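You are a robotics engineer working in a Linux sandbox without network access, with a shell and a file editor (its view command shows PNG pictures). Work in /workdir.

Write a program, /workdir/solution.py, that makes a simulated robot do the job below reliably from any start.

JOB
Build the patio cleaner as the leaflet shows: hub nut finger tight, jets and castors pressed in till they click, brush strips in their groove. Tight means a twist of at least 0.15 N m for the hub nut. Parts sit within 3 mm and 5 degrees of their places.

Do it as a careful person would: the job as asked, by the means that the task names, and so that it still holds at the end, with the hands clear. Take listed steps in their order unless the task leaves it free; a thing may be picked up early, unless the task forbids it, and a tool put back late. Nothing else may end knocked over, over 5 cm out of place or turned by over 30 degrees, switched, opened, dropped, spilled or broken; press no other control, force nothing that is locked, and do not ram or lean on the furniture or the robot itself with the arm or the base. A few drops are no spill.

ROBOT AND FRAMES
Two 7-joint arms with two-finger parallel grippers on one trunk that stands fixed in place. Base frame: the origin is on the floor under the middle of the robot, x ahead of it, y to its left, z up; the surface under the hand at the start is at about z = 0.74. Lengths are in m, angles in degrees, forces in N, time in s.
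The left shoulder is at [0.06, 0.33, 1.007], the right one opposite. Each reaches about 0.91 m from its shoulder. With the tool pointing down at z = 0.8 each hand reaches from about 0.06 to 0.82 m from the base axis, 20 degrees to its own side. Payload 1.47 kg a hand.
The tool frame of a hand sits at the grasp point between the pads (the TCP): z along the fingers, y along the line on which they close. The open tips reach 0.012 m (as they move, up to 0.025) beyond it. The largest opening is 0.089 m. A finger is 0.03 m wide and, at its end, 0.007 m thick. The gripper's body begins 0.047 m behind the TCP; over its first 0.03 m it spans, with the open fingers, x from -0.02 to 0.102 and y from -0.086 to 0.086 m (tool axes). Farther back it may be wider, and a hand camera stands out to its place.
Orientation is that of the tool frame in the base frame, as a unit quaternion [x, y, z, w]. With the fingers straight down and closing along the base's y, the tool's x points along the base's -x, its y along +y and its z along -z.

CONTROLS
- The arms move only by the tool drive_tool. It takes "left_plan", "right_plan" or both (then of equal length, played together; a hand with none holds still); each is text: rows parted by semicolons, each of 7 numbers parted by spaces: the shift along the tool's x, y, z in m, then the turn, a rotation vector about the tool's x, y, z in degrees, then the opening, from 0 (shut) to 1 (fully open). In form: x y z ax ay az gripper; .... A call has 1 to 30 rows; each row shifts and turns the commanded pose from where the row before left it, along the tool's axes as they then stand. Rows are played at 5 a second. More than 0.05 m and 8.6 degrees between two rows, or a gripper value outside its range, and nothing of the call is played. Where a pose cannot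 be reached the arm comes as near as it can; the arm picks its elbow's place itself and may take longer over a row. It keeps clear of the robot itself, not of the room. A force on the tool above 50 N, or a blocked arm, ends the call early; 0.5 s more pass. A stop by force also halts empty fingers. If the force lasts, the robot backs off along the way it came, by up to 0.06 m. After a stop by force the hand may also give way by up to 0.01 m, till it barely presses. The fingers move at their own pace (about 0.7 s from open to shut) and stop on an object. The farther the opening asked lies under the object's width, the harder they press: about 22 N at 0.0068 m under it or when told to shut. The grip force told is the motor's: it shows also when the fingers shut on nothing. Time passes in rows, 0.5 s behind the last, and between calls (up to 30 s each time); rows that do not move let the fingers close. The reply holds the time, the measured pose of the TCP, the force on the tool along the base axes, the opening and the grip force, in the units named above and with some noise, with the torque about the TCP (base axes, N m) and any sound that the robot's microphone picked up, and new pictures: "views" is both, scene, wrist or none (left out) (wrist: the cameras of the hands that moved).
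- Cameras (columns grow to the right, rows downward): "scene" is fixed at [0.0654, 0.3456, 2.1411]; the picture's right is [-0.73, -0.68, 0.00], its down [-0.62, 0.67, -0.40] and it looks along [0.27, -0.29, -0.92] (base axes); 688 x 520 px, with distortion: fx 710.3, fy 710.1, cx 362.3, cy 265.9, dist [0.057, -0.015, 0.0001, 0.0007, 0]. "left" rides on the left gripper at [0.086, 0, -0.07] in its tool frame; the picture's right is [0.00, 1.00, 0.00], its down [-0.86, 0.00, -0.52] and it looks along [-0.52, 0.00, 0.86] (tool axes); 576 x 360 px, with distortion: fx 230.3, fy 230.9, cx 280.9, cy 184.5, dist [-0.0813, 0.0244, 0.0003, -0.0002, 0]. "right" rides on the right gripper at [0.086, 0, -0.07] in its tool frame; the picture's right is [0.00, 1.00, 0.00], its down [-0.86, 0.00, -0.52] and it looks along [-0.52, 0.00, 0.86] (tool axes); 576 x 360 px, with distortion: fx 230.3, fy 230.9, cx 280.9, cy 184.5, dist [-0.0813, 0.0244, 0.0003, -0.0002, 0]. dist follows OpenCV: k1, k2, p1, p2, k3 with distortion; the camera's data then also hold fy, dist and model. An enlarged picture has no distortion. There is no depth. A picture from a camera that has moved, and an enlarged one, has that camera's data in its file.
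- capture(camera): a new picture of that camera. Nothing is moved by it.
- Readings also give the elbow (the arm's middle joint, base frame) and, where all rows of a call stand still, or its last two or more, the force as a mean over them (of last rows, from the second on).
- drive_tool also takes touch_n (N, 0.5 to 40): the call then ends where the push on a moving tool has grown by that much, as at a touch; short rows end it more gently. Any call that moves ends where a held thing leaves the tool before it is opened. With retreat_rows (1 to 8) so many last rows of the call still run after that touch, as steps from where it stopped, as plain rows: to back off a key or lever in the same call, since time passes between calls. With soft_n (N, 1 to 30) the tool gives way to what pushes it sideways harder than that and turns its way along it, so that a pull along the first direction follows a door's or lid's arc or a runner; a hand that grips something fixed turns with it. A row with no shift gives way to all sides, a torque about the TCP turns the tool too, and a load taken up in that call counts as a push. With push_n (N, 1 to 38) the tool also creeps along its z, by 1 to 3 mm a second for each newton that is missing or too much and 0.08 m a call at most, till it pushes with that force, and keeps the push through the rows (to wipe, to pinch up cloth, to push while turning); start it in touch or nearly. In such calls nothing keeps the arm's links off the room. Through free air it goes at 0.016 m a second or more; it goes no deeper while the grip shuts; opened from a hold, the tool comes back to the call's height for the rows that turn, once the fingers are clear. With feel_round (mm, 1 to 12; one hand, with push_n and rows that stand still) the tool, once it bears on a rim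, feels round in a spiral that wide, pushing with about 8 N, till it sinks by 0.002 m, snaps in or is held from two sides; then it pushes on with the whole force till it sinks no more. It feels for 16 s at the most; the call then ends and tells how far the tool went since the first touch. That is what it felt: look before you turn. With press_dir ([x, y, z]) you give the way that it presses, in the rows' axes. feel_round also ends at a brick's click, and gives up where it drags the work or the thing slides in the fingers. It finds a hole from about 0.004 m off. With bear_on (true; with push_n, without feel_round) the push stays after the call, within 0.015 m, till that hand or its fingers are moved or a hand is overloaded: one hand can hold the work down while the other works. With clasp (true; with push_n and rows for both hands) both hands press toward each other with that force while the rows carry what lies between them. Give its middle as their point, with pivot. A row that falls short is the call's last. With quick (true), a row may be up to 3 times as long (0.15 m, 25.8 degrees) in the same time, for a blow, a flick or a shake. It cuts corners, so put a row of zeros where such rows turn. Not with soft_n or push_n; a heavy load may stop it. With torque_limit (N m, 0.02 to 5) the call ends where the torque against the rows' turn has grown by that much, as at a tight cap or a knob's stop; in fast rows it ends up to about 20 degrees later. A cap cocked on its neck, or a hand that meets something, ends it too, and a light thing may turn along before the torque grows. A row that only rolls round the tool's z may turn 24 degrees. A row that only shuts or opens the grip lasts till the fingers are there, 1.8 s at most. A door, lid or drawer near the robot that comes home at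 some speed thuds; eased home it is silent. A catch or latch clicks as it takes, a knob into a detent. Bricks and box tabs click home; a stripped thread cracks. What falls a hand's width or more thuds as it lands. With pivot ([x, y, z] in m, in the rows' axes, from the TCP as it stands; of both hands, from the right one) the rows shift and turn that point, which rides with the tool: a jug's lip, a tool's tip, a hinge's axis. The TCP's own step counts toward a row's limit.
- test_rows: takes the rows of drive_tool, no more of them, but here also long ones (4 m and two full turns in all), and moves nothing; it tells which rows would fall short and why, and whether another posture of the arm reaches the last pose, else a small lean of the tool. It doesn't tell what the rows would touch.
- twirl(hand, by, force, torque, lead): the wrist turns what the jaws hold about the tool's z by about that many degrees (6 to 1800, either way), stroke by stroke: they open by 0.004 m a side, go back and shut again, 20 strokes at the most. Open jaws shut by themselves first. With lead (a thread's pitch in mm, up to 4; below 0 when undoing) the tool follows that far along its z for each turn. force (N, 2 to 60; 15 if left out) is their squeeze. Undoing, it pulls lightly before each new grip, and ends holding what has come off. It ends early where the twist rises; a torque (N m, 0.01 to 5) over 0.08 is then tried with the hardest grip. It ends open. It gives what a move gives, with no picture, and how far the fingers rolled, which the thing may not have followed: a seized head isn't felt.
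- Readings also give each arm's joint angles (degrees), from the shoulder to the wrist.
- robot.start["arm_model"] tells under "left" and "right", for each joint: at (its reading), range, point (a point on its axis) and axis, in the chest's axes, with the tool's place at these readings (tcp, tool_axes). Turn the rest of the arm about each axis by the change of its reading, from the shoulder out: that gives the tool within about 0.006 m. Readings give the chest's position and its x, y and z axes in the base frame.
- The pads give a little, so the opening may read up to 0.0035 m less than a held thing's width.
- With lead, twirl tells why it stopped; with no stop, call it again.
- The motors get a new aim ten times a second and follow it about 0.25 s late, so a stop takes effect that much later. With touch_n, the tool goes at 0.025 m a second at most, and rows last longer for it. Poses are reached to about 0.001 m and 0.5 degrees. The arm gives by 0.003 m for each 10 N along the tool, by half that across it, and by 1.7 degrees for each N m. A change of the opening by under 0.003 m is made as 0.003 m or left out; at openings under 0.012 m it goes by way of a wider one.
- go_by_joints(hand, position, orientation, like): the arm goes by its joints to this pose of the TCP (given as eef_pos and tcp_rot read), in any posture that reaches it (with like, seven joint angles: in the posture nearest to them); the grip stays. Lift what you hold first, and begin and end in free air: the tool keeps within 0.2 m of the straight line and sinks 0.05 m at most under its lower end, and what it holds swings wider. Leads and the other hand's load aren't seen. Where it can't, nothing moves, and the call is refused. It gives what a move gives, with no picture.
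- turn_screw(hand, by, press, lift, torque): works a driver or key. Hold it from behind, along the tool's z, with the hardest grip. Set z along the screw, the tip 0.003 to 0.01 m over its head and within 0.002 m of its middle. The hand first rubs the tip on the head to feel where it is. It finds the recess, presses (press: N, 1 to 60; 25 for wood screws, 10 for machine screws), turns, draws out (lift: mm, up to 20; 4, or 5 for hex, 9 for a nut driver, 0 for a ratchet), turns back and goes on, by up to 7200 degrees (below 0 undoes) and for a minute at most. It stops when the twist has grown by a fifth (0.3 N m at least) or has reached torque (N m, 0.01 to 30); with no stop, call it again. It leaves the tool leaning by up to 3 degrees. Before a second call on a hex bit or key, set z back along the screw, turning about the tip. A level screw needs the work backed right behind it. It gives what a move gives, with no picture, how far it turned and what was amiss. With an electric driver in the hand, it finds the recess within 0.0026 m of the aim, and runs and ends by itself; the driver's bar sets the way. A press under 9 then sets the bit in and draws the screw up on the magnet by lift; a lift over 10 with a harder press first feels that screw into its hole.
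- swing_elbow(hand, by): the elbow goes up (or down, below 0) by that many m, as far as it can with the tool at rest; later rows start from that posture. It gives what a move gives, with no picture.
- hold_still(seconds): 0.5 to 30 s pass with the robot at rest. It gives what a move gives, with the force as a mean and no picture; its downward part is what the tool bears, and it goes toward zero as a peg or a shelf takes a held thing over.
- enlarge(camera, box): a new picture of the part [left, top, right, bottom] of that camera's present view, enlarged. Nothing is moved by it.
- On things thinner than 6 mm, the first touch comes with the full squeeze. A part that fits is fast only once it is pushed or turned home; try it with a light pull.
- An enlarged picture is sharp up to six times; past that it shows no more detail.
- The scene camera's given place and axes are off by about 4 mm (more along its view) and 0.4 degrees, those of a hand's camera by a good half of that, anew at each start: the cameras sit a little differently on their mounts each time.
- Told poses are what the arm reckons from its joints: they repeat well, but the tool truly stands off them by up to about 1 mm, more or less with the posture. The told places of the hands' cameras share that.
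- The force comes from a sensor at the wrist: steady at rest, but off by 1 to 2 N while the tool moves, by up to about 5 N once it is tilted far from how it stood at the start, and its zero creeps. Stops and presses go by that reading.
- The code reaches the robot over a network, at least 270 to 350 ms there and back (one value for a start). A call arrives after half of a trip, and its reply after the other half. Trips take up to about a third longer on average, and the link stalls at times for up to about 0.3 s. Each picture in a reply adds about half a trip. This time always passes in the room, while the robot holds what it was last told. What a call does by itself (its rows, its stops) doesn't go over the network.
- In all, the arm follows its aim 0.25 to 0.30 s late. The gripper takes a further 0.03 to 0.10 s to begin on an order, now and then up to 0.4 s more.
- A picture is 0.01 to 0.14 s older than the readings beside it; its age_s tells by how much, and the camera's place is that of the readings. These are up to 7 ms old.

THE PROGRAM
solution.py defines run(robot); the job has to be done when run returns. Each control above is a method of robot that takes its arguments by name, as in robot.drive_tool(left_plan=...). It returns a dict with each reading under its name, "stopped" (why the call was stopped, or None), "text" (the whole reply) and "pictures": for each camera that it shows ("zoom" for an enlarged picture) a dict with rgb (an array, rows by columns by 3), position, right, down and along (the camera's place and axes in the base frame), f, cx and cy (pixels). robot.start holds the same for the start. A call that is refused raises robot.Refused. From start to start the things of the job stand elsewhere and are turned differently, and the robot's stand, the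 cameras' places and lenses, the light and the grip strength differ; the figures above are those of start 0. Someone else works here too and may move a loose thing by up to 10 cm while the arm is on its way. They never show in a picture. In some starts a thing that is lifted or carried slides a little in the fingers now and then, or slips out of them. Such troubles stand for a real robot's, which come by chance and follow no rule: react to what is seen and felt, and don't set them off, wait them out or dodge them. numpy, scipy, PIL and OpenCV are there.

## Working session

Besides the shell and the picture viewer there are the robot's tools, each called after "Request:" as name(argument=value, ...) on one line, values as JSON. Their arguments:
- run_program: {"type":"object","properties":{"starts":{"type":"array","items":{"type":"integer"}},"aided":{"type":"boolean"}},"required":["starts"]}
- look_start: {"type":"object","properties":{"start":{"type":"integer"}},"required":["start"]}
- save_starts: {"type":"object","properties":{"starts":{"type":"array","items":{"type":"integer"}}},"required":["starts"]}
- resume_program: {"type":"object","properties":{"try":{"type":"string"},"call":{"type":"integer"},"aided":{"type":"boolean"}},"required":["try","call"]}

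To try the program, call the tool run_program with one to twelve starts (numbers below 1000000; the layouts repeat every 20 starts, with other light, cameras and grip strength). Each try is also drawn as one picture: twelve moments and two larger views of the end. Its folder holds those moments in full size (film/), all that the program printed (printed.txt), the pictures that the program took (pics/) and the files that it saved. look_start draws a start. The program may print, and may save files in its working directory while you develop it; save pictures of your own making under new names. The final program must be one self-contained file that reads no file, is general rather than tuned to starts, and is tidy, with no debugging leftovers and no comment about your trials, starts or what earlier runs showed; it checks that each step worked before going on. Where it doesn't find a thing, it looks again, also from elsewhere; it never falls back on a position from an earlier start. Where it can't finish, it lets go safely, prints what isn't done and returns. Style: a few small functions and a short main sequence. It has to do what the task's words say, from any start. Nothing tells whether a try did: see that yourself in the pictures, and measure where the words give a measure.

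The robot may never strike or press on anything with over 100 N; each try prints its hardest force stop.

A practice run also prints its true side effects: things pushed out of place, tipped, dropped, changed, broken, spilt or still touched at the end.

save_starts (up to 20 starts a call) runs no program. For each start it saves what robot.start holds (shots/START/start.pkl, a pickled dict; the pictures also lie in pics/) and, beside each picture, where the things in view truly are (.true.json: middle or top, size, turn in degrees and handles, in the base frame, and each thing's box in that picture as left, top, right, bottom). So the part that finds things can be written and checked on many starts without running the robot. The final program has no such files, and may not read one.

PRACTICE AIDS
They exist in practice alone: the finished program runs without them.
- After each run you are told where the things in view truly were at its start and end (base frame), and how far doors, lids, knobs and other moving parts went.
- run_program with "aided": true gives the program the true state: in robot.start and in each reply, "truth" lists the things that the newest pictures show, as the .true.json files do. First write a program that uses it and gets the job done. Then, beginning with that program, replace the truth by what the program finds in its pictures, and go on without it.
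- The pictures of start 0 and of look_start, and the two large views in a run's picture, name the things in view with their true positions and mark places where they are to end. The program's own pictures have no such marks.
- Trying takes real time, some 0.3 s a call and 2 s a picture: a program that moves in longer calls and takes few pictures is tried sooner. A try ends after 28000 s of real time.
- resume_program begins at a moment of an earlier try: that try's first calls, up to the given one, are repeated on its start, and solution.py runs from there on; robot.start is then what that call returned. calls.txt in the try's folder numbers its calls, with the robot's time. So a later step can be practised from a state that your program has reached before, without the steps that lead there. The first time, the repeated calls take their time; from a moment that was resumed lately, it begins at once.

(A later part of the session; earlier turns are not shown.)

```bash
cd /workdir && ls && ls src dev && wc -l src/*.py && cat dev/mk.sh
```

```text
__pycache__
dev
pics
runs
shots
solution.py
src
src_v1
start0
dev:
bench.py
cache_009_start13.pkl
cache_010_start1.pkl
cache_010_start10.pkl
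cache_010_start15.pkl
cache_010_start16.pkl
cache_010_start2.pkl
cache_010_start3.pkl
cache_010_start5.pkl
cache_010_start8.pkl
cache_014_start0.pkl
cache_014_start1.pkl
cache_014_start14.pkl
cache_014_start16.pkl
cache_014_start3.pkl
cache_014_start8.pkl
db.py
decks.pkl
e1.py
e2.py
e3.py
e4.py
e5.py
e6.py
fits.pkl
geo.py
grey.pkl
hs.py
last.sh
lf.py
lg.sh
lib0.py
lib1.py
m1.py
m2.py
m3.py
miss.py
mk.sh
mkstate.py
mont.py
mounts.pkl
only.py
ov.py
p1.py
p2.py
p3.py
pd.py
pl.py
pt.py
sum.py
t1.py
t10.py
t11.py
t12.py
t2.py
t3.py
t4.py
t5.py
t6.py
t7.py
t8.py
t9.py
tight.py
trace.py
truth.py
vt.py
wrap.py
x1.py
x2.npy
x_clear.py
x_drag.py
x_state.py
zs.py

src:
a_base.py
b_shapes.py
c_sight.py
d_world.py
e_hand.py
f_plan.py
g_job.py
  106 src/a_base.py
  111 src/b_shapes.py
  164 src/c_sight.py
  250 src/d_world.py
  185 src/e_hand.py
  292 src/f_plan.py
  389 src/g_job.py
 1497 total
#!/bin/bash
# usage: mk.sh lib exp  -> solution.py
cat "$@" > /workdir/solution.py; python3 -m py_compile /workdir/solution.py
```

```bash
cd /workdir && cat src/a_base.py src/b_shapes.py
```

```text
"""Builds the patio cleaner: hub stack, jets, castors and brush strips.

Lengths are in mm, angles in degrees, forces in N. A pose is a 4 x 4 matrix in the base frame.
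"""
import collections
import copy
import itertools

import cv2
import numpy as np
from scipy import ndimage
from scipy.optimize import least_squares
from scipy.spatial import ConvexHull, cKDTree
from scipy.spatial.transform import Rotation

TABLE, BOARD = 740.0, 750.0
UP = np.array([0.0, 0.0, 1.0])


# ---------------------------------------------------------------- geometry

def frame(axes=np.eye(3), origin=(0, 0, 0)):
    pose = np.eye(4)
    pose[:3, :3], pose[:3, 3] = axes, origin
    return pose


def shift(x, y, z):
    return frame(origin=(x, y, z))


def turn(axis, angle):
    return frame(Rotation.from_euler(axis, angle, degrees=True).as_matrix())


def nudge(step):
    """The pose of a shift and a rotation vector."""
    return frame(Rotation.from_rotvec(step[3:], degrees=True).as_matrix(), step[:3])


def difference(a, b):
    """The shift and rotation vector, in the base's axes, that lead from pose a to pose b."""
    return np.r_[b[:3, 3] - a[:3, 3], Rotation.from_matrix(b[:3, :3] @ a[:3, :3].T).as_rotvec(degrees=True)]


def stepped(pose, step):
    """The pose that lies this difference away."""
    return frame(nudge(step)[:3, :3] @ pose[:3, :3], pose[:3, 3] + step[:3])


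def apply(pose, points):
    return (np.reshape(points, (-1, 3)) @ pose[:3, :3].T + pose[:3, 3]).reshape(np.shape(points))


def inverse(pose):
    return frame(pose[:3, :3].T, -pose[:3, 3] @ pose[:3, :3])


def length(vectors):
    return np.sqrt(np.einsum('...i,...i', vectors, vectors))


def unit(vectors):
    return vectors / (length(vectors)[..., None] + 1e-12)


def azimuth(vector):
    return np.degrees(np.arctan2(vector[..., 1], vector[..., 0]))


def angle_between(a, b):
    return np.degrees(np.arccos(np.clip(unit(a) @ unit(b), -1, 1)))


def swing(a, b):
    """The shortest turn that takes one direction to another, as a rotation vector."""
    return unit(np.cross(a, b)) * angle_between(a, b)


def rotation(vector):
    return nudge(np.r_[0, 0, 0, vector])


def about(point, motion):
    """A motion made about this point in place of the origin."""
    return shift(*point) @ motion @ shift(*np.negative(point))


def raised(pose, height):
    return shift(0, 0, height) @ pose


def around(centre, x, y, z=0):
    """The corners of a box with these half sizes."""
    return centre + np.array(list(itertools.product((-x, x), (-y, y), (-z, z))))


def wrap(angle):
    return (angle + 180) % 360 - 180


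def spread(low, high, pitch):
    """The middles of equal steps, each at most a pitch long, between two values or points."""
    count = max(1, int(np.ceil(np.linalg.norm(np.subtract(high, low)) / pitch)))
    return np.linspace(low, high, 2 * count + 1)[1::2]


# ---------------------------------------------------------------- shapes of the parts

class Piece:
    """A turned body, given by rows of (height, bore radius, outer radius), over an arc about the y axis."""

    def __init__(self, colour, rows, place=np.eye(4), arc=360):
        self.colour, self.rows, self.place, self.arc = colour, np.array(rows, float), place, np.radians(arc)
        self.outline = self.rows[:, [2, 0]]
        self.section = np.vstack([self.outline, self.rows[::-1, [1, 0]]])
        self.sides = [(a, b) for a, b in zip(self.section, np.roll(self.section, 1, 0)) if length(a - b) and a[0] + b[0]]

    def circle(self, radius, height, pitch):
        angles = spread(-self.arc / 2 * radius, self.arc / 2 * radius, pitch) / max(radius, 1e-6)
        out = np.c_[np.sin(angles), np.cos(angles), 0 * angles]
        return radius * out + height * UP, np.cross(UP, out)

    def line(self, a, b, angle, pitch):
        ends = [[r * np.sin(angle), r * np.cos(angle), z] for r, z in (a, b)]
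        points = spread(*ends, pitch)
        return points, np.tile(unit(np.subtract(*ends)), (len(points), 1))

    def edges(self, eye, pitch):
        """Points on the creases and on the limbs as seen from the eye, and their directions."""
        eye = apply(inverse(self.place), eye)
        curves = [self.circle(r, z, pitch) for r, z in np.unique(self.section, axis=0) if r > 0]
        for a, b in zip(self.outline, self.outline[1:]):
            cosine = (a[0] + (b[0] - a[0]) / (b[1] - a[1]) * (eye[2] - a[1])) / (length(eye[:2]) + 1e-9)
            if abs(cosine) < 1 and self.arc > 6:
                curves += [self.line(a, b, np.arctan2(*eye[:2]) + s * np.arccos(cosine), pitch) for s in (1, -1)]
        if self.arc < 6 and len(self.outline) > 1:
            curves += [self.line(a, b, s * self.arc / 2, pitch) for s in (1, -1) for a, b in self.sides]
        points, directions = map(np.vstack, zip(*curves))
        return apply(self.place, points), directions @ self.place[:3, :3].T

    def skin(self, pitch):
        """Points all over the surface, and their normals."""
        points, normals = [], []
        for a, b in self.sides:
            rise, run = unit(a - b)[::-1]
            for radius, height in spread(a, b, pitch):
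                circle, directions = self.circle(radius, height, pitch)
                points.append(circle)
                normals.append(rise * np.cross(directions, UP) - run * UP)
        return apply(self.place, np.vstack(points)), np.vstack(normals) @ self.place[:3, :3].T

    def holds(self, points, margin=0.1):
        x, y, z = np.moveaxis(apply(inverse(self.place), points), -1, 0)
        heights, bores, radii = self.rows.T
        radius = np.hypot(x, y)
        return ((z > heights[0] + margin) & (z < heights[-1] - margin) & (np.abs(np.arctan2(x, y)) <= self.arc / 2)
                & (radius > np.interp(z, heights, bores) + margin) & (radius < np.interp(z, heights, radii) - margin))


class Shape:
    """A rigid thing made of pieces. The gain makes up for edges that are faint by nature."""

    def __init__(self, pitch, *pieces, gain=1):
        self.pitch, self.pieces, self.gain = pitch, pieces, gain
        self.cloud = np.vstack([piece.skin(2.5)[0] for piece in pieces])
        self.paints = [(piece.colour, *piece.skin(2 * pitch)) for piece in pieces if piece.colour]

    def seen(self, points, eye):
        rays = points[:, None] + unit(eye - points)[:, None] * np.geomspace(0.4, 36, 14)[:, None]
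        return ~np.any([piece.holds(rays).any(1) for piece in self.pieces], 0)

    def edges(self, eye):
        points, directions = map(np.vstack, zip(*[piece.edges(eye, self.pitch) for piece in self.pieces]))
        seen = self.seen(points, eye)
        return points[seen], directions[seen]


def face(bore, radius, height, place=np.eye(4), arc=360, colour=None):
    return Piece(colour, [(height, bore, radius)], place, arc)


def ring(bore, radius, height, inner, outer, place=np.eye(4)):
    """A ring with chamfers of these sizes on its inner and outer edges."""
    ends, depth = (bore + inner, radius - outer), max(inner, outer)
    return Piece(None, [(0, *ends), (depth, bore, radius), (height - depth, bore, radius), (height, *ends)], place)


def rule(x, y, yaw, size, breadth):
    """A straight line on the leaflet."""
    return Piece(None, [(0, 0, breadth / 2), (size, 0, breadth / 2)], SLOPE @ shift(x, y, 0) @ turn('z', yaw) @ turn('y', 90))


SLOPE = turn('y', -63)
LEAFLET_PRINT = Shape(4, face(0, 34, 0, SLOPE @ shift(47.5, -102, 0)), rule(96, -203, 90, 406, 1.6), rule(7, 0, 0, 89, 1.6),
                      rule(0, -210, 90, 420, 0.2), rule(0, -210, 0, 130, 0.2), rule(0, 210, 0, 130, 0.2))
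LUGS = [turn('z', angle) @ shift(136, 0, 0) for angle in (45, -45, 135, -135)]
DECK = Shape(3, face(0, 90.9, 5.5), face(17.2, 19.5, 13.7), face(103.7, 106.6, 41.2), face(115.1, 119.1, 41.2),
             *[face(0, 12, 41.2, lug @ turn('z', -90), 180) for lug in LUGS], *[face(0, 5.1, 40.8, lug) for lug in LUGS])
SOCKETS = [shift(x, 0, 15.6) for x in (83.1, -83.1)]
SHAPES = {
    'bearing': Shape(1.5, ring(6.2, 16, 10.2, 1, 0.8), face(9, 13.5, 10.2, colour='blue')),
    'sleeve': Shape(1.2, ring(6.2, 11.1, 10.2, 0.8, 0.6), face(7, 10.5, 10.2, colour='white')),
    'bar': Shape(1.5, ring(6.2, 14.6, 15.6, 0.8, 0.6),
                 Piece(None, [(-76, 0, 4.8), (76, 0, 4.8)], shift(0, 0, 7.3) @ turn('y', 90)),
                 *[ring(4.6, 8.6, 14, 0.9, 0.5, socket @ shift(0, 0, -14)) for socket in SOCKETS],
                 *[face(5.5, 8.1, 0, socket, colour='brass') for socket in SOCKETS], gain=1.3),
    'nut': Shape(1.5, ring(5.2, 14.1, 12.4, 0.3, 0.8), face(5.5, 13.3, 12.4, colour='brass')),
    'jet': Shape(1, Piece('red', [(0, 0, 9), (11.6, 0, 8.45), (13, 0, 6.9)]), face(0, 3.5, 13.2),
                 Piece('brass', [(-10.3, 0, 3.3), (-9.1, 0, 4.5), (0, 0, 4.5)])),
    'castor': Shape(1.5, Piece('black', [(0, 0, 12.6), (17.8, 0, 12.6), (21, 0, 10.5)]),
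                    Piece(None, [(21, 0, 9), (26.5, 0, 3.5)]),
                    Piece(None, [(-15.1, 0, 3.6), (-13.6, 0, 5), (0, 0, 5)])),
    'strip': Shape(2.5, Piece('grey', [(12.5, 108.7, 113.3), (31, 108, 114)], shift(0, -111, 0), 78),
                   Piece('brass', [(0, 107.2, 114.8), (12.5, 107.2, 114.8)], shift(0, -111, 0), 78.8)),
}
```

```bash
cd /workdir && cat src/c_sight.py src/d_world.py
```

```text
# ---------------------------------------------------------------- fitting shapes to pictures

MOUNT = frame(origin=(85.7, 0, -69.9)) @ turn('y', -31.15) @ turn('z', 90)
TRIALS = np.random.default_rng(0).normal(size=(100, 6)).repeat(2, 0) * np.tile([[1], [-1]], (100, 1))


def ramp(values, low, high):
    return np.clip((values - low) / (high - low), 0, 1)


class Picture:
    """An enlarged picture of a hand's camera, with the poses of that camera and of the tool."""

    def __init__(self, data, mount=MOUNT, grey=None):
        axes = Rotation.from_matrix(np.array([data['right'], data['down'], data['along']]).T).as_matrix()
        self.tool = frame(axes, 1000 * np.array(data['position'])) @ inverse(MOUNT)
        self.camera = self.tool @ mount
        self.eye = self.camera[:3, 3]
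        self.focal, self.centre = data['f'], np.array([data['cx'], data['cy']])
        sharp, soft = (cv2.GaussianBlur(data['rgb'].astype(np.float32), (0, 0), blur) + 12 for blur in (1, 5))
        self.slope = [cv2.Sobel(sharp, -1, dx, 1 - dx) / 8 / soft for dx in (1, 0)]
        self.log = np.log(sharp)
        red, light, blue = np.moveaxis(self.log - (np.log(140) if grey is None else grey), -1, 0).astype(np.float32)
        red, blue = red - light, blue - light
        plain = ramp(red, -0.22, -0.1) * ramp(red, 0.4, 0.25) * ramp(blue, -0.35, -0.2) * ramp(blue, 0.2, 0.1)
        self.density = self.focal / (self.eye[2] - BOARD)
        lighter = light - cv2.blur(light, (int(50 * self.density),) * 2)
        glare = ramp(sharp[..., :2].min(-1), 250, 262)
        self.colours = {'red': ramp(red, 0.3, 0.55), 'teal': ramp(red, -0.15, -0.3), 'dark': -light,
                        'blue': ramp(blue, 0.12, 0.25) * ramp(red, -0.4, -0.28),
                        'brass': np.maximum(ramp(blue, -0.25, -0.42), 0.7 * glare),
                        'black': plain * ramp(light, -0.45, -0.8),
                        'grey': plain * ramp(np.minimum(lighter, light + 0.6), -0.05, -0.2),
                        'white': plain * ramp(lighter, 0.08, 0.25)}

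    def from_tool(self):
        """The same picture with the tool's frame in place of the base's."""
        other = copy.copy(self)
        other.camera = inverse(self.tool) @ self.camera
        other.eye = other.camera[:3, 3]
        return other

    def project(self, points, camera=None):
        local = apply(inverse(self.camera if camera is None else camera), points)
        return self.focal / local[..., 2:] * local[..., :2] + self.centre

    def onto(self, pixels, height):
        """Where the rays through these pixels reach a height."""
        rays = (np.asarray(pixels) - self.centre) / self.focal @ self.camera[:3, :2].T + self.camera[:3, 2]
        return self.eye + rays * (height - self.eye[2]) / rays[..., 2:]

    def shows(self, points):
        pixels = self.project(points)
        return np.all((pixels > 2) & (pixels < np.array(self.log.shape[1::-1]) - 3), -1)

    def read(self, image, points):
        """The values of an image of this picture's size at rows of points in the room."""
        return cv2.remap(image, self.project(points).astype(np.float32), None, cv2.INTER_LINEAR)

    def blot(self, points, names):
        """Clears these colours where the points of a known thing cover the picture."""
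        pixels = self.project(points[self.shows(points)]).round().astype(int)
        covered = np.zeros(self.log.shape[:2], np.uint8)
        covered[pixels[:, 1], pixels[:, 0]] = 1
        covered = cv2.dilate(covered, np.ones((int(4 * self.density) | 1,) * 2))
        for name in names:
            self.colours[name][covered > 0] = 0

    def contrast(self, pixels, normals):
        """How clear an edge (0 to 1) runs across each normal at its row of pixels."""
        across, down = (cv2.remap(slope, pixels.astype(np.float32), None, cv2.INTER_LINEAR) for slope in self.slope)
        nx, ny = normals[:, 0, None, None], normals[:, 1, None, None]
        strength = np.maximum(length(across * nx + down * ny) - 0.7 * length(across * ny - down * nx), 0)
        return strength / (strength + 0.04)


def probe_edges(picture, shape, pose, offsets):
    """For each edge point: how a change of pose shifts it sideways, and the contrast at sideways offsets."""
    points, directions = shape.edges(apply(inverse(pose), picture.eye))
    points, directions = apply(pose, points), directions @ pose[:3, :3].T
    inside = picture.shows(points)
    if not inside.any():
        return np.zeros((1, 6)), np.zeros((1, len(offsets)))
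    points, directions, pixels = points[inside], directions[inside], picture.project(points[inside])
    across = unit(np.cross(directions, points - picture.eye))
    normals = unit(picture.project(points + 0.1 * directions) - pixels)[:, ::-1] * [1, -1]
    strides = normals * ((picture.project(points + across) - pixels) * normals).sum(1, keepdims=True)
    return (np.c_[across, np.radians(np.cross(points - pose[:3, 3], across))],
            picture.contrast(pixels[:, None] + strides[:, None] * offsets[:, None], normals))


def probe_all(pictures, shape, pose, offsets):
    return map(np.vstack, zip(*[probe_edges(picture, shape, pose, offsets) for picture in pictures]))


def snap(pictures, shape, pose, span):
    """The pose, shifted by up to the span each way to where most edges agree."""
    slopes, clear = probe_all(pictures, shape, pose, np.linspace(-2, 2, 97) * span)
    steps = np.mgrid[-24:25:4, -24:25:4, -24:25:4].reshape(3, -1).T
    columns = np.rint(48 + steps @ slopes[:, :3].T).astype(int)
    agreement = ndimage.maximum_filter1d(clear, 3, 1)[np.arange(len(clear)), columns].mean(1)
    return shift(*steps[np.argmax(agreement - 0.001 * length(steps))] * span / 24) @ pose


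def fit(pictures, shape, guess, doubt, span=0, reaches=(1.5, 1.5, 0.8, 0.5, 0.4)):
    """Moves a pose till the shape's edges lie on the pictures' edges; gives it and how clear those are.

    The doubt about the guess is (mm, degrees), or six such figures for the base's axes.
    """
    pose = snap(pictures, shape, guess, span) if span else guess
    stiffness = 1 / np.repeat(doubt, 6 // len(doubt)) ** 2
    for reach in reaches:
        offsets = np.linspace(-2, 2, 33) * reach
        slopes, clear = probe_all(pictures, shape, pose, offsets)
        clear *= (clear == ndimage.maximum_filter1d(clear, 3, 1)) * np.exp(-0.5 * (offsets / reach) ** 2)
        gaps, clear, noise, step = offsets[clear.argmax(1)], clear.max(1), 0.1 + 0.3 * reach, np.zeros(6)
        for tolerance in (4 * noise, 2 * noise, noise, noise):
            weights = clear / (1 + ((gaps - slopes @ step) / tolerance) ** 2) * 60 * len(pictures) / len(gaps) / noise ** 2
            step = np.linalg.solve(slopes.T * weights @ slopes + np.diag(stiffness),
                                   slopes.T @ (weights * gaps) - stiffness * difference(guess, pose))
        pose = stepped(pose, step)
    return pose, shape.gain * clear.mean()


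def colour_match(picture, shape, pose, steps, stride=1):
    """For each step from a pose: how much painted face shows its colour, and how much is in view."""
    eye = apply(inverse(pose), picture.eye - steps[:, :3].mean(0))
    match, area, turns = np.zeros(len(steps)), np.full(len(steps), 1e-9), np.radians(steps[:, 3:])
    for colour, points, normals in shape.paints:
        seen = np.flatnonzero(((eye - points) * normals).sum(1) > 0)[::stride]
        seen = seen[shape.seen(points[seen], eye)]
        if len(seen):
            arms, normals, toward = (v[seen] @ pose[:3, :3].T for v in (points, normals, unit(eye - points)))
            weights = np.maximum((normals * toward).sum(1) + turns @ np.cross(normals, toward).T, 0)
            swings = (turns @ np.cross(np.eye(3)[:, None], arms).reshape(3, -1)).reshape(len(steps), -1, 3)
            moved = pose[:3, 3] + steps[:, None, :3] + arms + swings
            match += (weights * picture.read(picture.colours[colour], moved)).sum(1)
            area += weights.sum(1)
    return match, area


def settle(pictures, shape, guess, doubt):
    """Moves a pose by trial till the shape's paint covers most of its colours in the pictures."""
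    pose, doubt = guess, np.repeat(doubt, 6 // len(doubt))
    for size in (1, 0.8, 0.6, 0.4, 0.3, 0.2):
        steps = TRIALS * doubt * size
        match, area = np.sum([colour_match(picture, shape, pose, steps) for picture in pictures], 0)
        gain = (match - 0.45 * area) / area.mean() - 0.01 * (((difference(guess, pose) + steps) / doubt) ** 2).sum(1)
        pose = stepped(pose, steps[np.argsort(gain)[-12:]].mean(0))
    return pose


def judge(pictures, shape, guess, doubt, **options):
    """Like fit, but rated by edges, by colours and by how much of the shape is in the pictures."""
    pose, clear = fit(pictures, shape, guess, doubt, **options)
    match, area = np.sum([colour_match(p, shape, pose, np.zeros((1, 6))) for p in pictures], 0)
    shown = np.mean([picture.shows(apply(pose, shape.cloud[::9])) for picture in pictures])
    return pose, clear * ramp(match[0] / area[0], -0.2, 0.75) * np.sqrt(shown)


def best_of(results):
    return max(results, key=lambda result: result[1], default=(None, 0))


# ---------------------------------------------------------------- the workplace

def block(low, high, pitch):
    """Points on the top and the walls of a box."""
    axes = [np.linspace(a, b, 2 + int((b - a) / pitch)) for a, b in zip(low, high)]
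    points = np.array(list(itertools.product(*axes)))
    return points[np.any(points == high, 1) | np.any(points[:, :2] == low[:2], 1)]


LYING, LONG = {'jet': 93, 'castor': 90}, ('bar', 'strip')


def stances(kind):
    """The ways a part can rest on a level surface, each with a well-coloured spot of it over the origin."""
    if kind == 'strip':
        spot, turns = (0, 0, 15), [(yaw, roll) for yaw in range(0, 360, 10) for roll in (0, 90, -90)]
    elif kind == 'bar':
        spot, turns = (83, 0, 15), [(yaw, 0) for yaw in range(0, 360, 3)]
    elif kind in ('jet', 'castor'):
        spot, turns = (0, 0, 8), [(0, 0), (0, 180)] + [(yaw, roll) for yaw in range(0, 360, 24) for roll in (LYING[kind], 125)]
    else:
        spot, turns = (0, 0, 5), [(0, 0)] + [(yaw, 35) for yaw in range(0, 360, 45)]
    poses = [turn('z', yaw) @ turn('x', roll) @ shift(*np.negative(spot)) for yaw, roll in turns]
    return [shift(0, 0, -apply(pose, SHAPES[kind].cloud)[:, 2].min()) @ pose for pose in poses]


STANCES = {kind: stances(kind) for kind in ('jet', 'strip', 'castor', 'bar', 'bearing', 'nut', 'sleeve')}
COUNTS = {'bearing': 1, 'sleeve': 1, 'bar': 1, 'nut': 1, 'jet': 2, 'castor': 4, 'strip': 4}
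GUESSES = {'bearing': 4, 'sleeve': 2, 'bar': 2, 'nut': 2, 'jet': 5, 'castor': 16, 'strip': 4}
SEATS = {'bearing': [shift(0, 0, 10)], 'sleeve': [shift(0, 0, 20.2)], 'bar': [shift(0, 0, 30.4) @ turn('z', 90)],
         'nut': [shift(0, 0, 47.2)], 'castor': [lug @ shift(0, 0, 42) for lug in LUGS],
         'strip': [turn('z', angle) @ shift(0, 111, 34) for angle in range(0, 360, 90)]}
BASKET = block((74, -620, 0), (400, -404, 85), 4.5)
FIXTURES = np.vstack([block((60, -339, 8), (96, -147, 17), 3), block((-16, -277, 8), (19, -188, 12), 3),
                      BASKET[length(np.maximum(BASKET[:, :2] * (-1, 1) + (94, 424), 0)) < 21]])
LEAFLET = apply(SLOPE, block((0, -210, 1), (297, 210, 2), 4.5))
DECK_BODY = np.vstack([Piece(None, [(6, 91, 95), (30, 103, 119), (41.5, 103, 119)]).skin(3)[0],
                       Piece(None, [(6, 0, 20), (14, 0, 20), (14.1, 0, 6), (58, 0, 5)]).skin(3)[0],
                       *[apply(lug, block((-17, -12, 26), (11, 12, 41.5), 3)) for lug in LUGS]])


class Part:
    def __init__(self, kind, pose, quality=1.0):
        self.kind, self.shape, self.pose, self.quality = kind, SHAPES[kind], pose, quality

    @property
    def place(self):
        return self.pose[:3, 3]

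    @property
    def cloud(self):
        return apply(self.pose, self.shape.cloud)

    @property
    def middle(self):
        return self.cloud.mean(0)

    def gap(self, other):
        return cKDTree(other.cloud).query(self.cloud[::3])[0].min()

    def overlaps(self, other):
        return np.mean(cKDTree(other.cloud).query(self.cloud[::3], distance_upper_bound=5)[0] < 4) > 0.3


class World:
    """What is known about the table: the board, the deck, the leaflet, the loose and the built-in parts.

    Built-in parts have their poses in the deck's frame. Phantoms are sightings that a closer look didn't bear
    out, snags are places from which a part could not be taken straight to its seat. Till the leaflet has been
    seen, the hands keep clear of all the room behind the board.
    """

    def __init__(self, deck):
        self.loose, self.built, self.phantoms, self.snags = [], [], [], []
        self.leaflet = shift(deck[0, 3] + 160, deck[1, 3], TABLE)
        self.lay_out(deck)

    def lay_out(self, deck):
        """Places the board and its racks round the deck as it was found; the hands stay between the table's ends."""
        self.board = self.deck = deck
        cells = np.moveaxis(np.mgrid[:1100, -800:800, :1], 0, -1)[:, :, 0]
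        self.floor = np.where(np.abs(cells[..., 1] - deck[1, 3]) < 760, self.ground(cells), 2000).astype(np.float32)

    def ground(self, points):
        x, y, _ = np.moveaxis(apply(inverse(self.board), points), -1, 0)
        in_deck = length(np.asarray(points)[..., :2] - self.deck[:2, 3]) < 95
        return np.where(in_deck, BOARD + 6, np.where((np.abs(x + 20) < 155) & (np.abs(y) < 360), BOARD, TABLE))

    def rested(self, part):
        """The pose nearest to a part's own in which it lies level on the ground."""
        axis, middle = part.pose[:3, 2], part.middle
        tilt = min((0, LYING.get(part.kind, 90), 180), key=lambda tilt: abs(tilt - angle_between(axis, UP)))
        level = rotation(unit(swing(UP, axis)) * (tilt - angle_between(axis, UP)))
        pose = about(middle, level) @ part.pose
        return raised(pose, self.ground(middle) - apply(pose, part.shape.cloud)[:, 2].min())

    def is_open(self, points):
        """Whether points are over the table and not behind the leaflet or in the bin."""
        x, y, _ = apply(inverse(self.board), points).T
        behind, beside, _ = apply(inverse(self.leaflet), points).T
        return (x > -215) & (np.abs(y) < 560) & ((x < 80) | (y > -404)) & ((behind < 0) | (np.abs(beside) > 210))

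    def deck_shape(self):
        """The deck with the castors that cover its lugs by now."""
        return Shape(3, *DECK.pieces, *[Piece(None, piece.rows, part.pose) for part in self.built if part.kind == 'castor'
                                        for piece in part.shape.pieces[:2]])

    def fixed_points(self):
        return np.vstack([apply(self.board, FIXTURES), apply(self.leaflet, LEAFLET), apply(self.deck, DECK_BODY),
                          *[apply(self.deck, part.cloud) for part in self.built]])

    def obstacles(self):
        return np.vstack([self.fixed_points(), *[part.cloud for part in self.loose]])

    def lacks(self, kind):
        return COUNTS[kind] - sum(part.kind == kind for part in self.built)

    def free_seats(self, kind):
        """The poses, in the deck's frame, that still lack a part of this kind."""
        seats = SEATS.get(kind) or [bar.pose @ socket for bar in self.built if bar.kind == 'bar' for socket in SOCKETS]
        taken = [part.place for part in self.built if part.kind == kind]
        return [seat for seat in seats if all(length(place - seat[:3, 3]) > 60 for place in taken)]

    def seat_of(self, part):
        """The pose, in the base frame, of the free seat that is nearest to a part."""
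        return min(self.deck @ self.free_seats(part.kind), key=lambda seat: length(seat[:3, 3] - part.place))

    @staticmethod
    def doubt(parts):
        """Lets these parts give way to any that are seen from now on."""
        for part in parts:
            part.quality = min(part.quality, 0.38)

    def add(self, parts):
        """Notes loose parts; of those that claim the same room, or are too many, the clearest stay."""
        known, self.loose = self.loose, []
        parts = [part for part in parts if not any(other.kind == part.kind and other.overlaps(part) for other in self.phantoms)]
        for part in sorted(known + parts, key=lambda part: -part.quality):
            if (sum(other.kind == part.kind for other in self.loose) < self.lacks(part.kind)
                    and not any(part.overlaps(other) or other.overlaps(part) for other in self.loose)):
                self.loose.append(part)


def spin_fit(pictures, shape, guess, yaws):
    """Fits a level thing that may have been turned by about one of these angles."""
    pose, _ = best_of(fit(pictures, shape, guess @ turn('z', yaw), (2, 2, 1, 0.1, 0.1, 2), reaches=(2, 1)) for yaw in yaws)
    return fit(pictures, shape, pose, (2, 2, 1, 0.1, 0.1, 2))


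def find_deck(picture, yaw=0):
    """The deck, which shows as a plain disc on the teal board, and how clear it is."""
    places = np.moveaxis(np.mgrid[250:800:4, -320:320:4, BOARD + 25:BOARD + 26], 0, -1)[:, :, 0]
    radius = np.hypot(*np.mgrid[-160:161:4, -160:161:4])
    around, within = (radius > 125) & (radius < 160), radius < 105
    teal = picture.read(picture.log[..., 1] - picture.log[..., 0], places)
    x, y, _ = places.reshape(-1, 3)[cv2.filter2D(teal, -1, around / around.sum() - within / within.sum()).argmax()]
    guess, _ = fit([picture], DECK, shift(x, y, BOARD), (8, 8, 3, 0.1, 0.1, 1), span=12)
    pose, clear = spin_fit([picture], DECK, guess @ turn('z', yaw), range(-42, 45, 3))
    return shift(*pose[:2, 3], BOARD) @ turn('z', azimuth(pose[:3, 0])), clear


def find_leaflet(picture, deck):
    """The middle of the leaflet's foot, found from the two dark drawings in its lowest row, and how clear it is."""
    disc, halo = (np.vstack([face(0, 1, 0).circle(r, 0, 7)[0] for r in radii]) for radii in ((15, 29), (42,)))
    marks = [apply(SLOPE, np.vstack([mark + (48, side, 0) for side in (100, -102)])) for mark in (disc, halo)]
    feet = np.mgrid[140:320:3, -140:140:4, 0:1].reshape(3, -1).T + (*deck[:2, 3], TABLE)
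    guesses = []
    for yaw in range(-18, 19, 2):
        inner, outer = (feet[:, None] + apply(turn('z', yaw), mark) for mark in marks)
        dark = [picture.read(picture.colours['dark'], points).mean(1) for points in (inner, outer)]
        contrast = (dark[0] - dark[1]) * picture.shows(outer).all(1)
        guesses.append((shift(*feet[contrast.argmax()]) @ turn('z', yaw), contrast.max()))
    guess, _ = best_of(guesses)
    return best_of(fit([picture], LEAFLET_PRINT, guess @ turn('z', yaw), (8, 8, 0.05, 0.02, 0.02, 2), 12, (3, 2, 1.5, 1))
                   for yaw in (-3, -1.5, 0, 1.5, 3))


def calibrate(pictures, deck):
    """The camera's true place on the hand, the deck's pose and the colour of its floor, from several views."""
    poses = [fit([picture], DECK, deck, (6, 1), span=9)[0] for picture in pictures]
    marks, floor = DECK.cloud[::len(DECK.cloud) // 12], DECK.pieces[0].skin(10)[0][None]
    doubt = np.array([3, 3, 3, 0.4, 0.4, 0.4, 50, 50, 0.3, 0.05, 0.05, 20])

    def misses(x):
        pixels = [picture.project(apply(deck @ nudge(x[6:]), marks), picture.tool @ MOUNT @ nudge(x[:6]))
                  - picture.project(apply(pose, marks)) for picture, pose in zip(pictures, poses)]
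        return np.r_[np.ravel(pixels) / 2, x / doubt]

    solved = least_squares(misses, np.zeros(12))
    grey = np.median([picture.read(picture.log, apply(pose, floor))[0] for picture, pose in zip(pictures, poses)], (0, 1))
    return MOUNT @ nudge(solved.x[:6]), grey, deck @ nudge(solved.x[6:])


def likely_places(picture, world, kind):
    """Places on the table, a few mm apart, that have the main colour of a kind, and how common it is round each."""
    pitch = round(4 * picture.density)
    nearby, common = (cv2.blur(picture.colours[SHAPES[kind].paints[0][0]], (size * pitch,) * 2)[::pitch, ::pitch] for size in (3, 13))
    places = picture.onto(pitch * np.argwhere(nearby > 0.1)[:, ::-1], BOARD + 10)
    places[:, 2] = world.ground(places)
    return places[world.is_open(places)], common[nearby > 0.1][world.is_open(places)]


def along_arc(angle):
    """The motion of a strip along its own curve."""
    return about((0, -111, 0), turn('z', angle))


def refine(pictures, world, kind, guess):
    """The part that fits best near a guess; it lies level on the ground unless the pictures speak against that."""
    shape, slides = SHAPES[kind], range(-9, 10, 3) if kind == 'strip' else (0,)
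    guess, _ = best_of(judge(pictures, shape, guess @ along_arc(angle), (2, 3), reaches=(2, 1)) for angle in slides)
    free = Part(kind, *judge(pictures, shape, guess, (2, 6), span=3))
    level = Part(kind, *judge(pictures, shape, world.rested(free), (2, 2, 0.3, 0.2, 0.2, 6), span=3))
    return level if level.quality > 0.92 * free.quality else free


def find_parts(pictures, world, kinds):
    """The loose parts of these kinds that all the pictures show."""
    found = []
    for picture in pictures:
        picture.blot(world.fixed_points(), ('brass', 'white', 'grey'))
        for part in world.built:
            picture.blot(apply(world.deck, part.cloud), picture.colours)
    for kind in kinds:
        shape, poses, (places, common) = SHAPES[kind], STANCES[kind], likely_places(pictures[0], world, kind)
        steps, stride = np.c_[places, 0 * places], 1 + len(shape.paints[0][1]) // 100
        if not len(places):
            continue
        match = np.array([np.divide(*np.sum([colour_match(p, shape, pose, steps, stride) for p in pictures], 0)) for pose in poses])
        match -= common
        for _ in range(8):
            if match.max() < 0.22:
                break
            near = length(places - places[match.max(0).argmax()]) < 14
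            local = match * near
            guesses = [shift(*places[local[i].argmax()]) @ poses[i] for i in np.argsort(-local.max(1))[:GUESSES[kind]]
                       if local[i].max() > 0.7 * local.max()]
            if kind == 'strip' or len(pictures) > 1:
                guesses = [settle(pictures, shape, guess, (4, 6)) for guess in guesses]
            pose, _ = best_of(judge(pictures, shape, guess, (3, 8), reaches=(2, 1.5, 0.8)) for guess in guesses)
            part = refine(pictures, world, kind, pose)
            if part.quality > 0.25:
                found.append(part)
            if part.quality > 0.35:
                for picture in pictures:
                    picture.blot(part.cloud, picture.colours)
                near |= length(places[:, None, :2] - part.cloud[::9, :2]).min(1) < 14
            match[:, near] = 0
    return found
```

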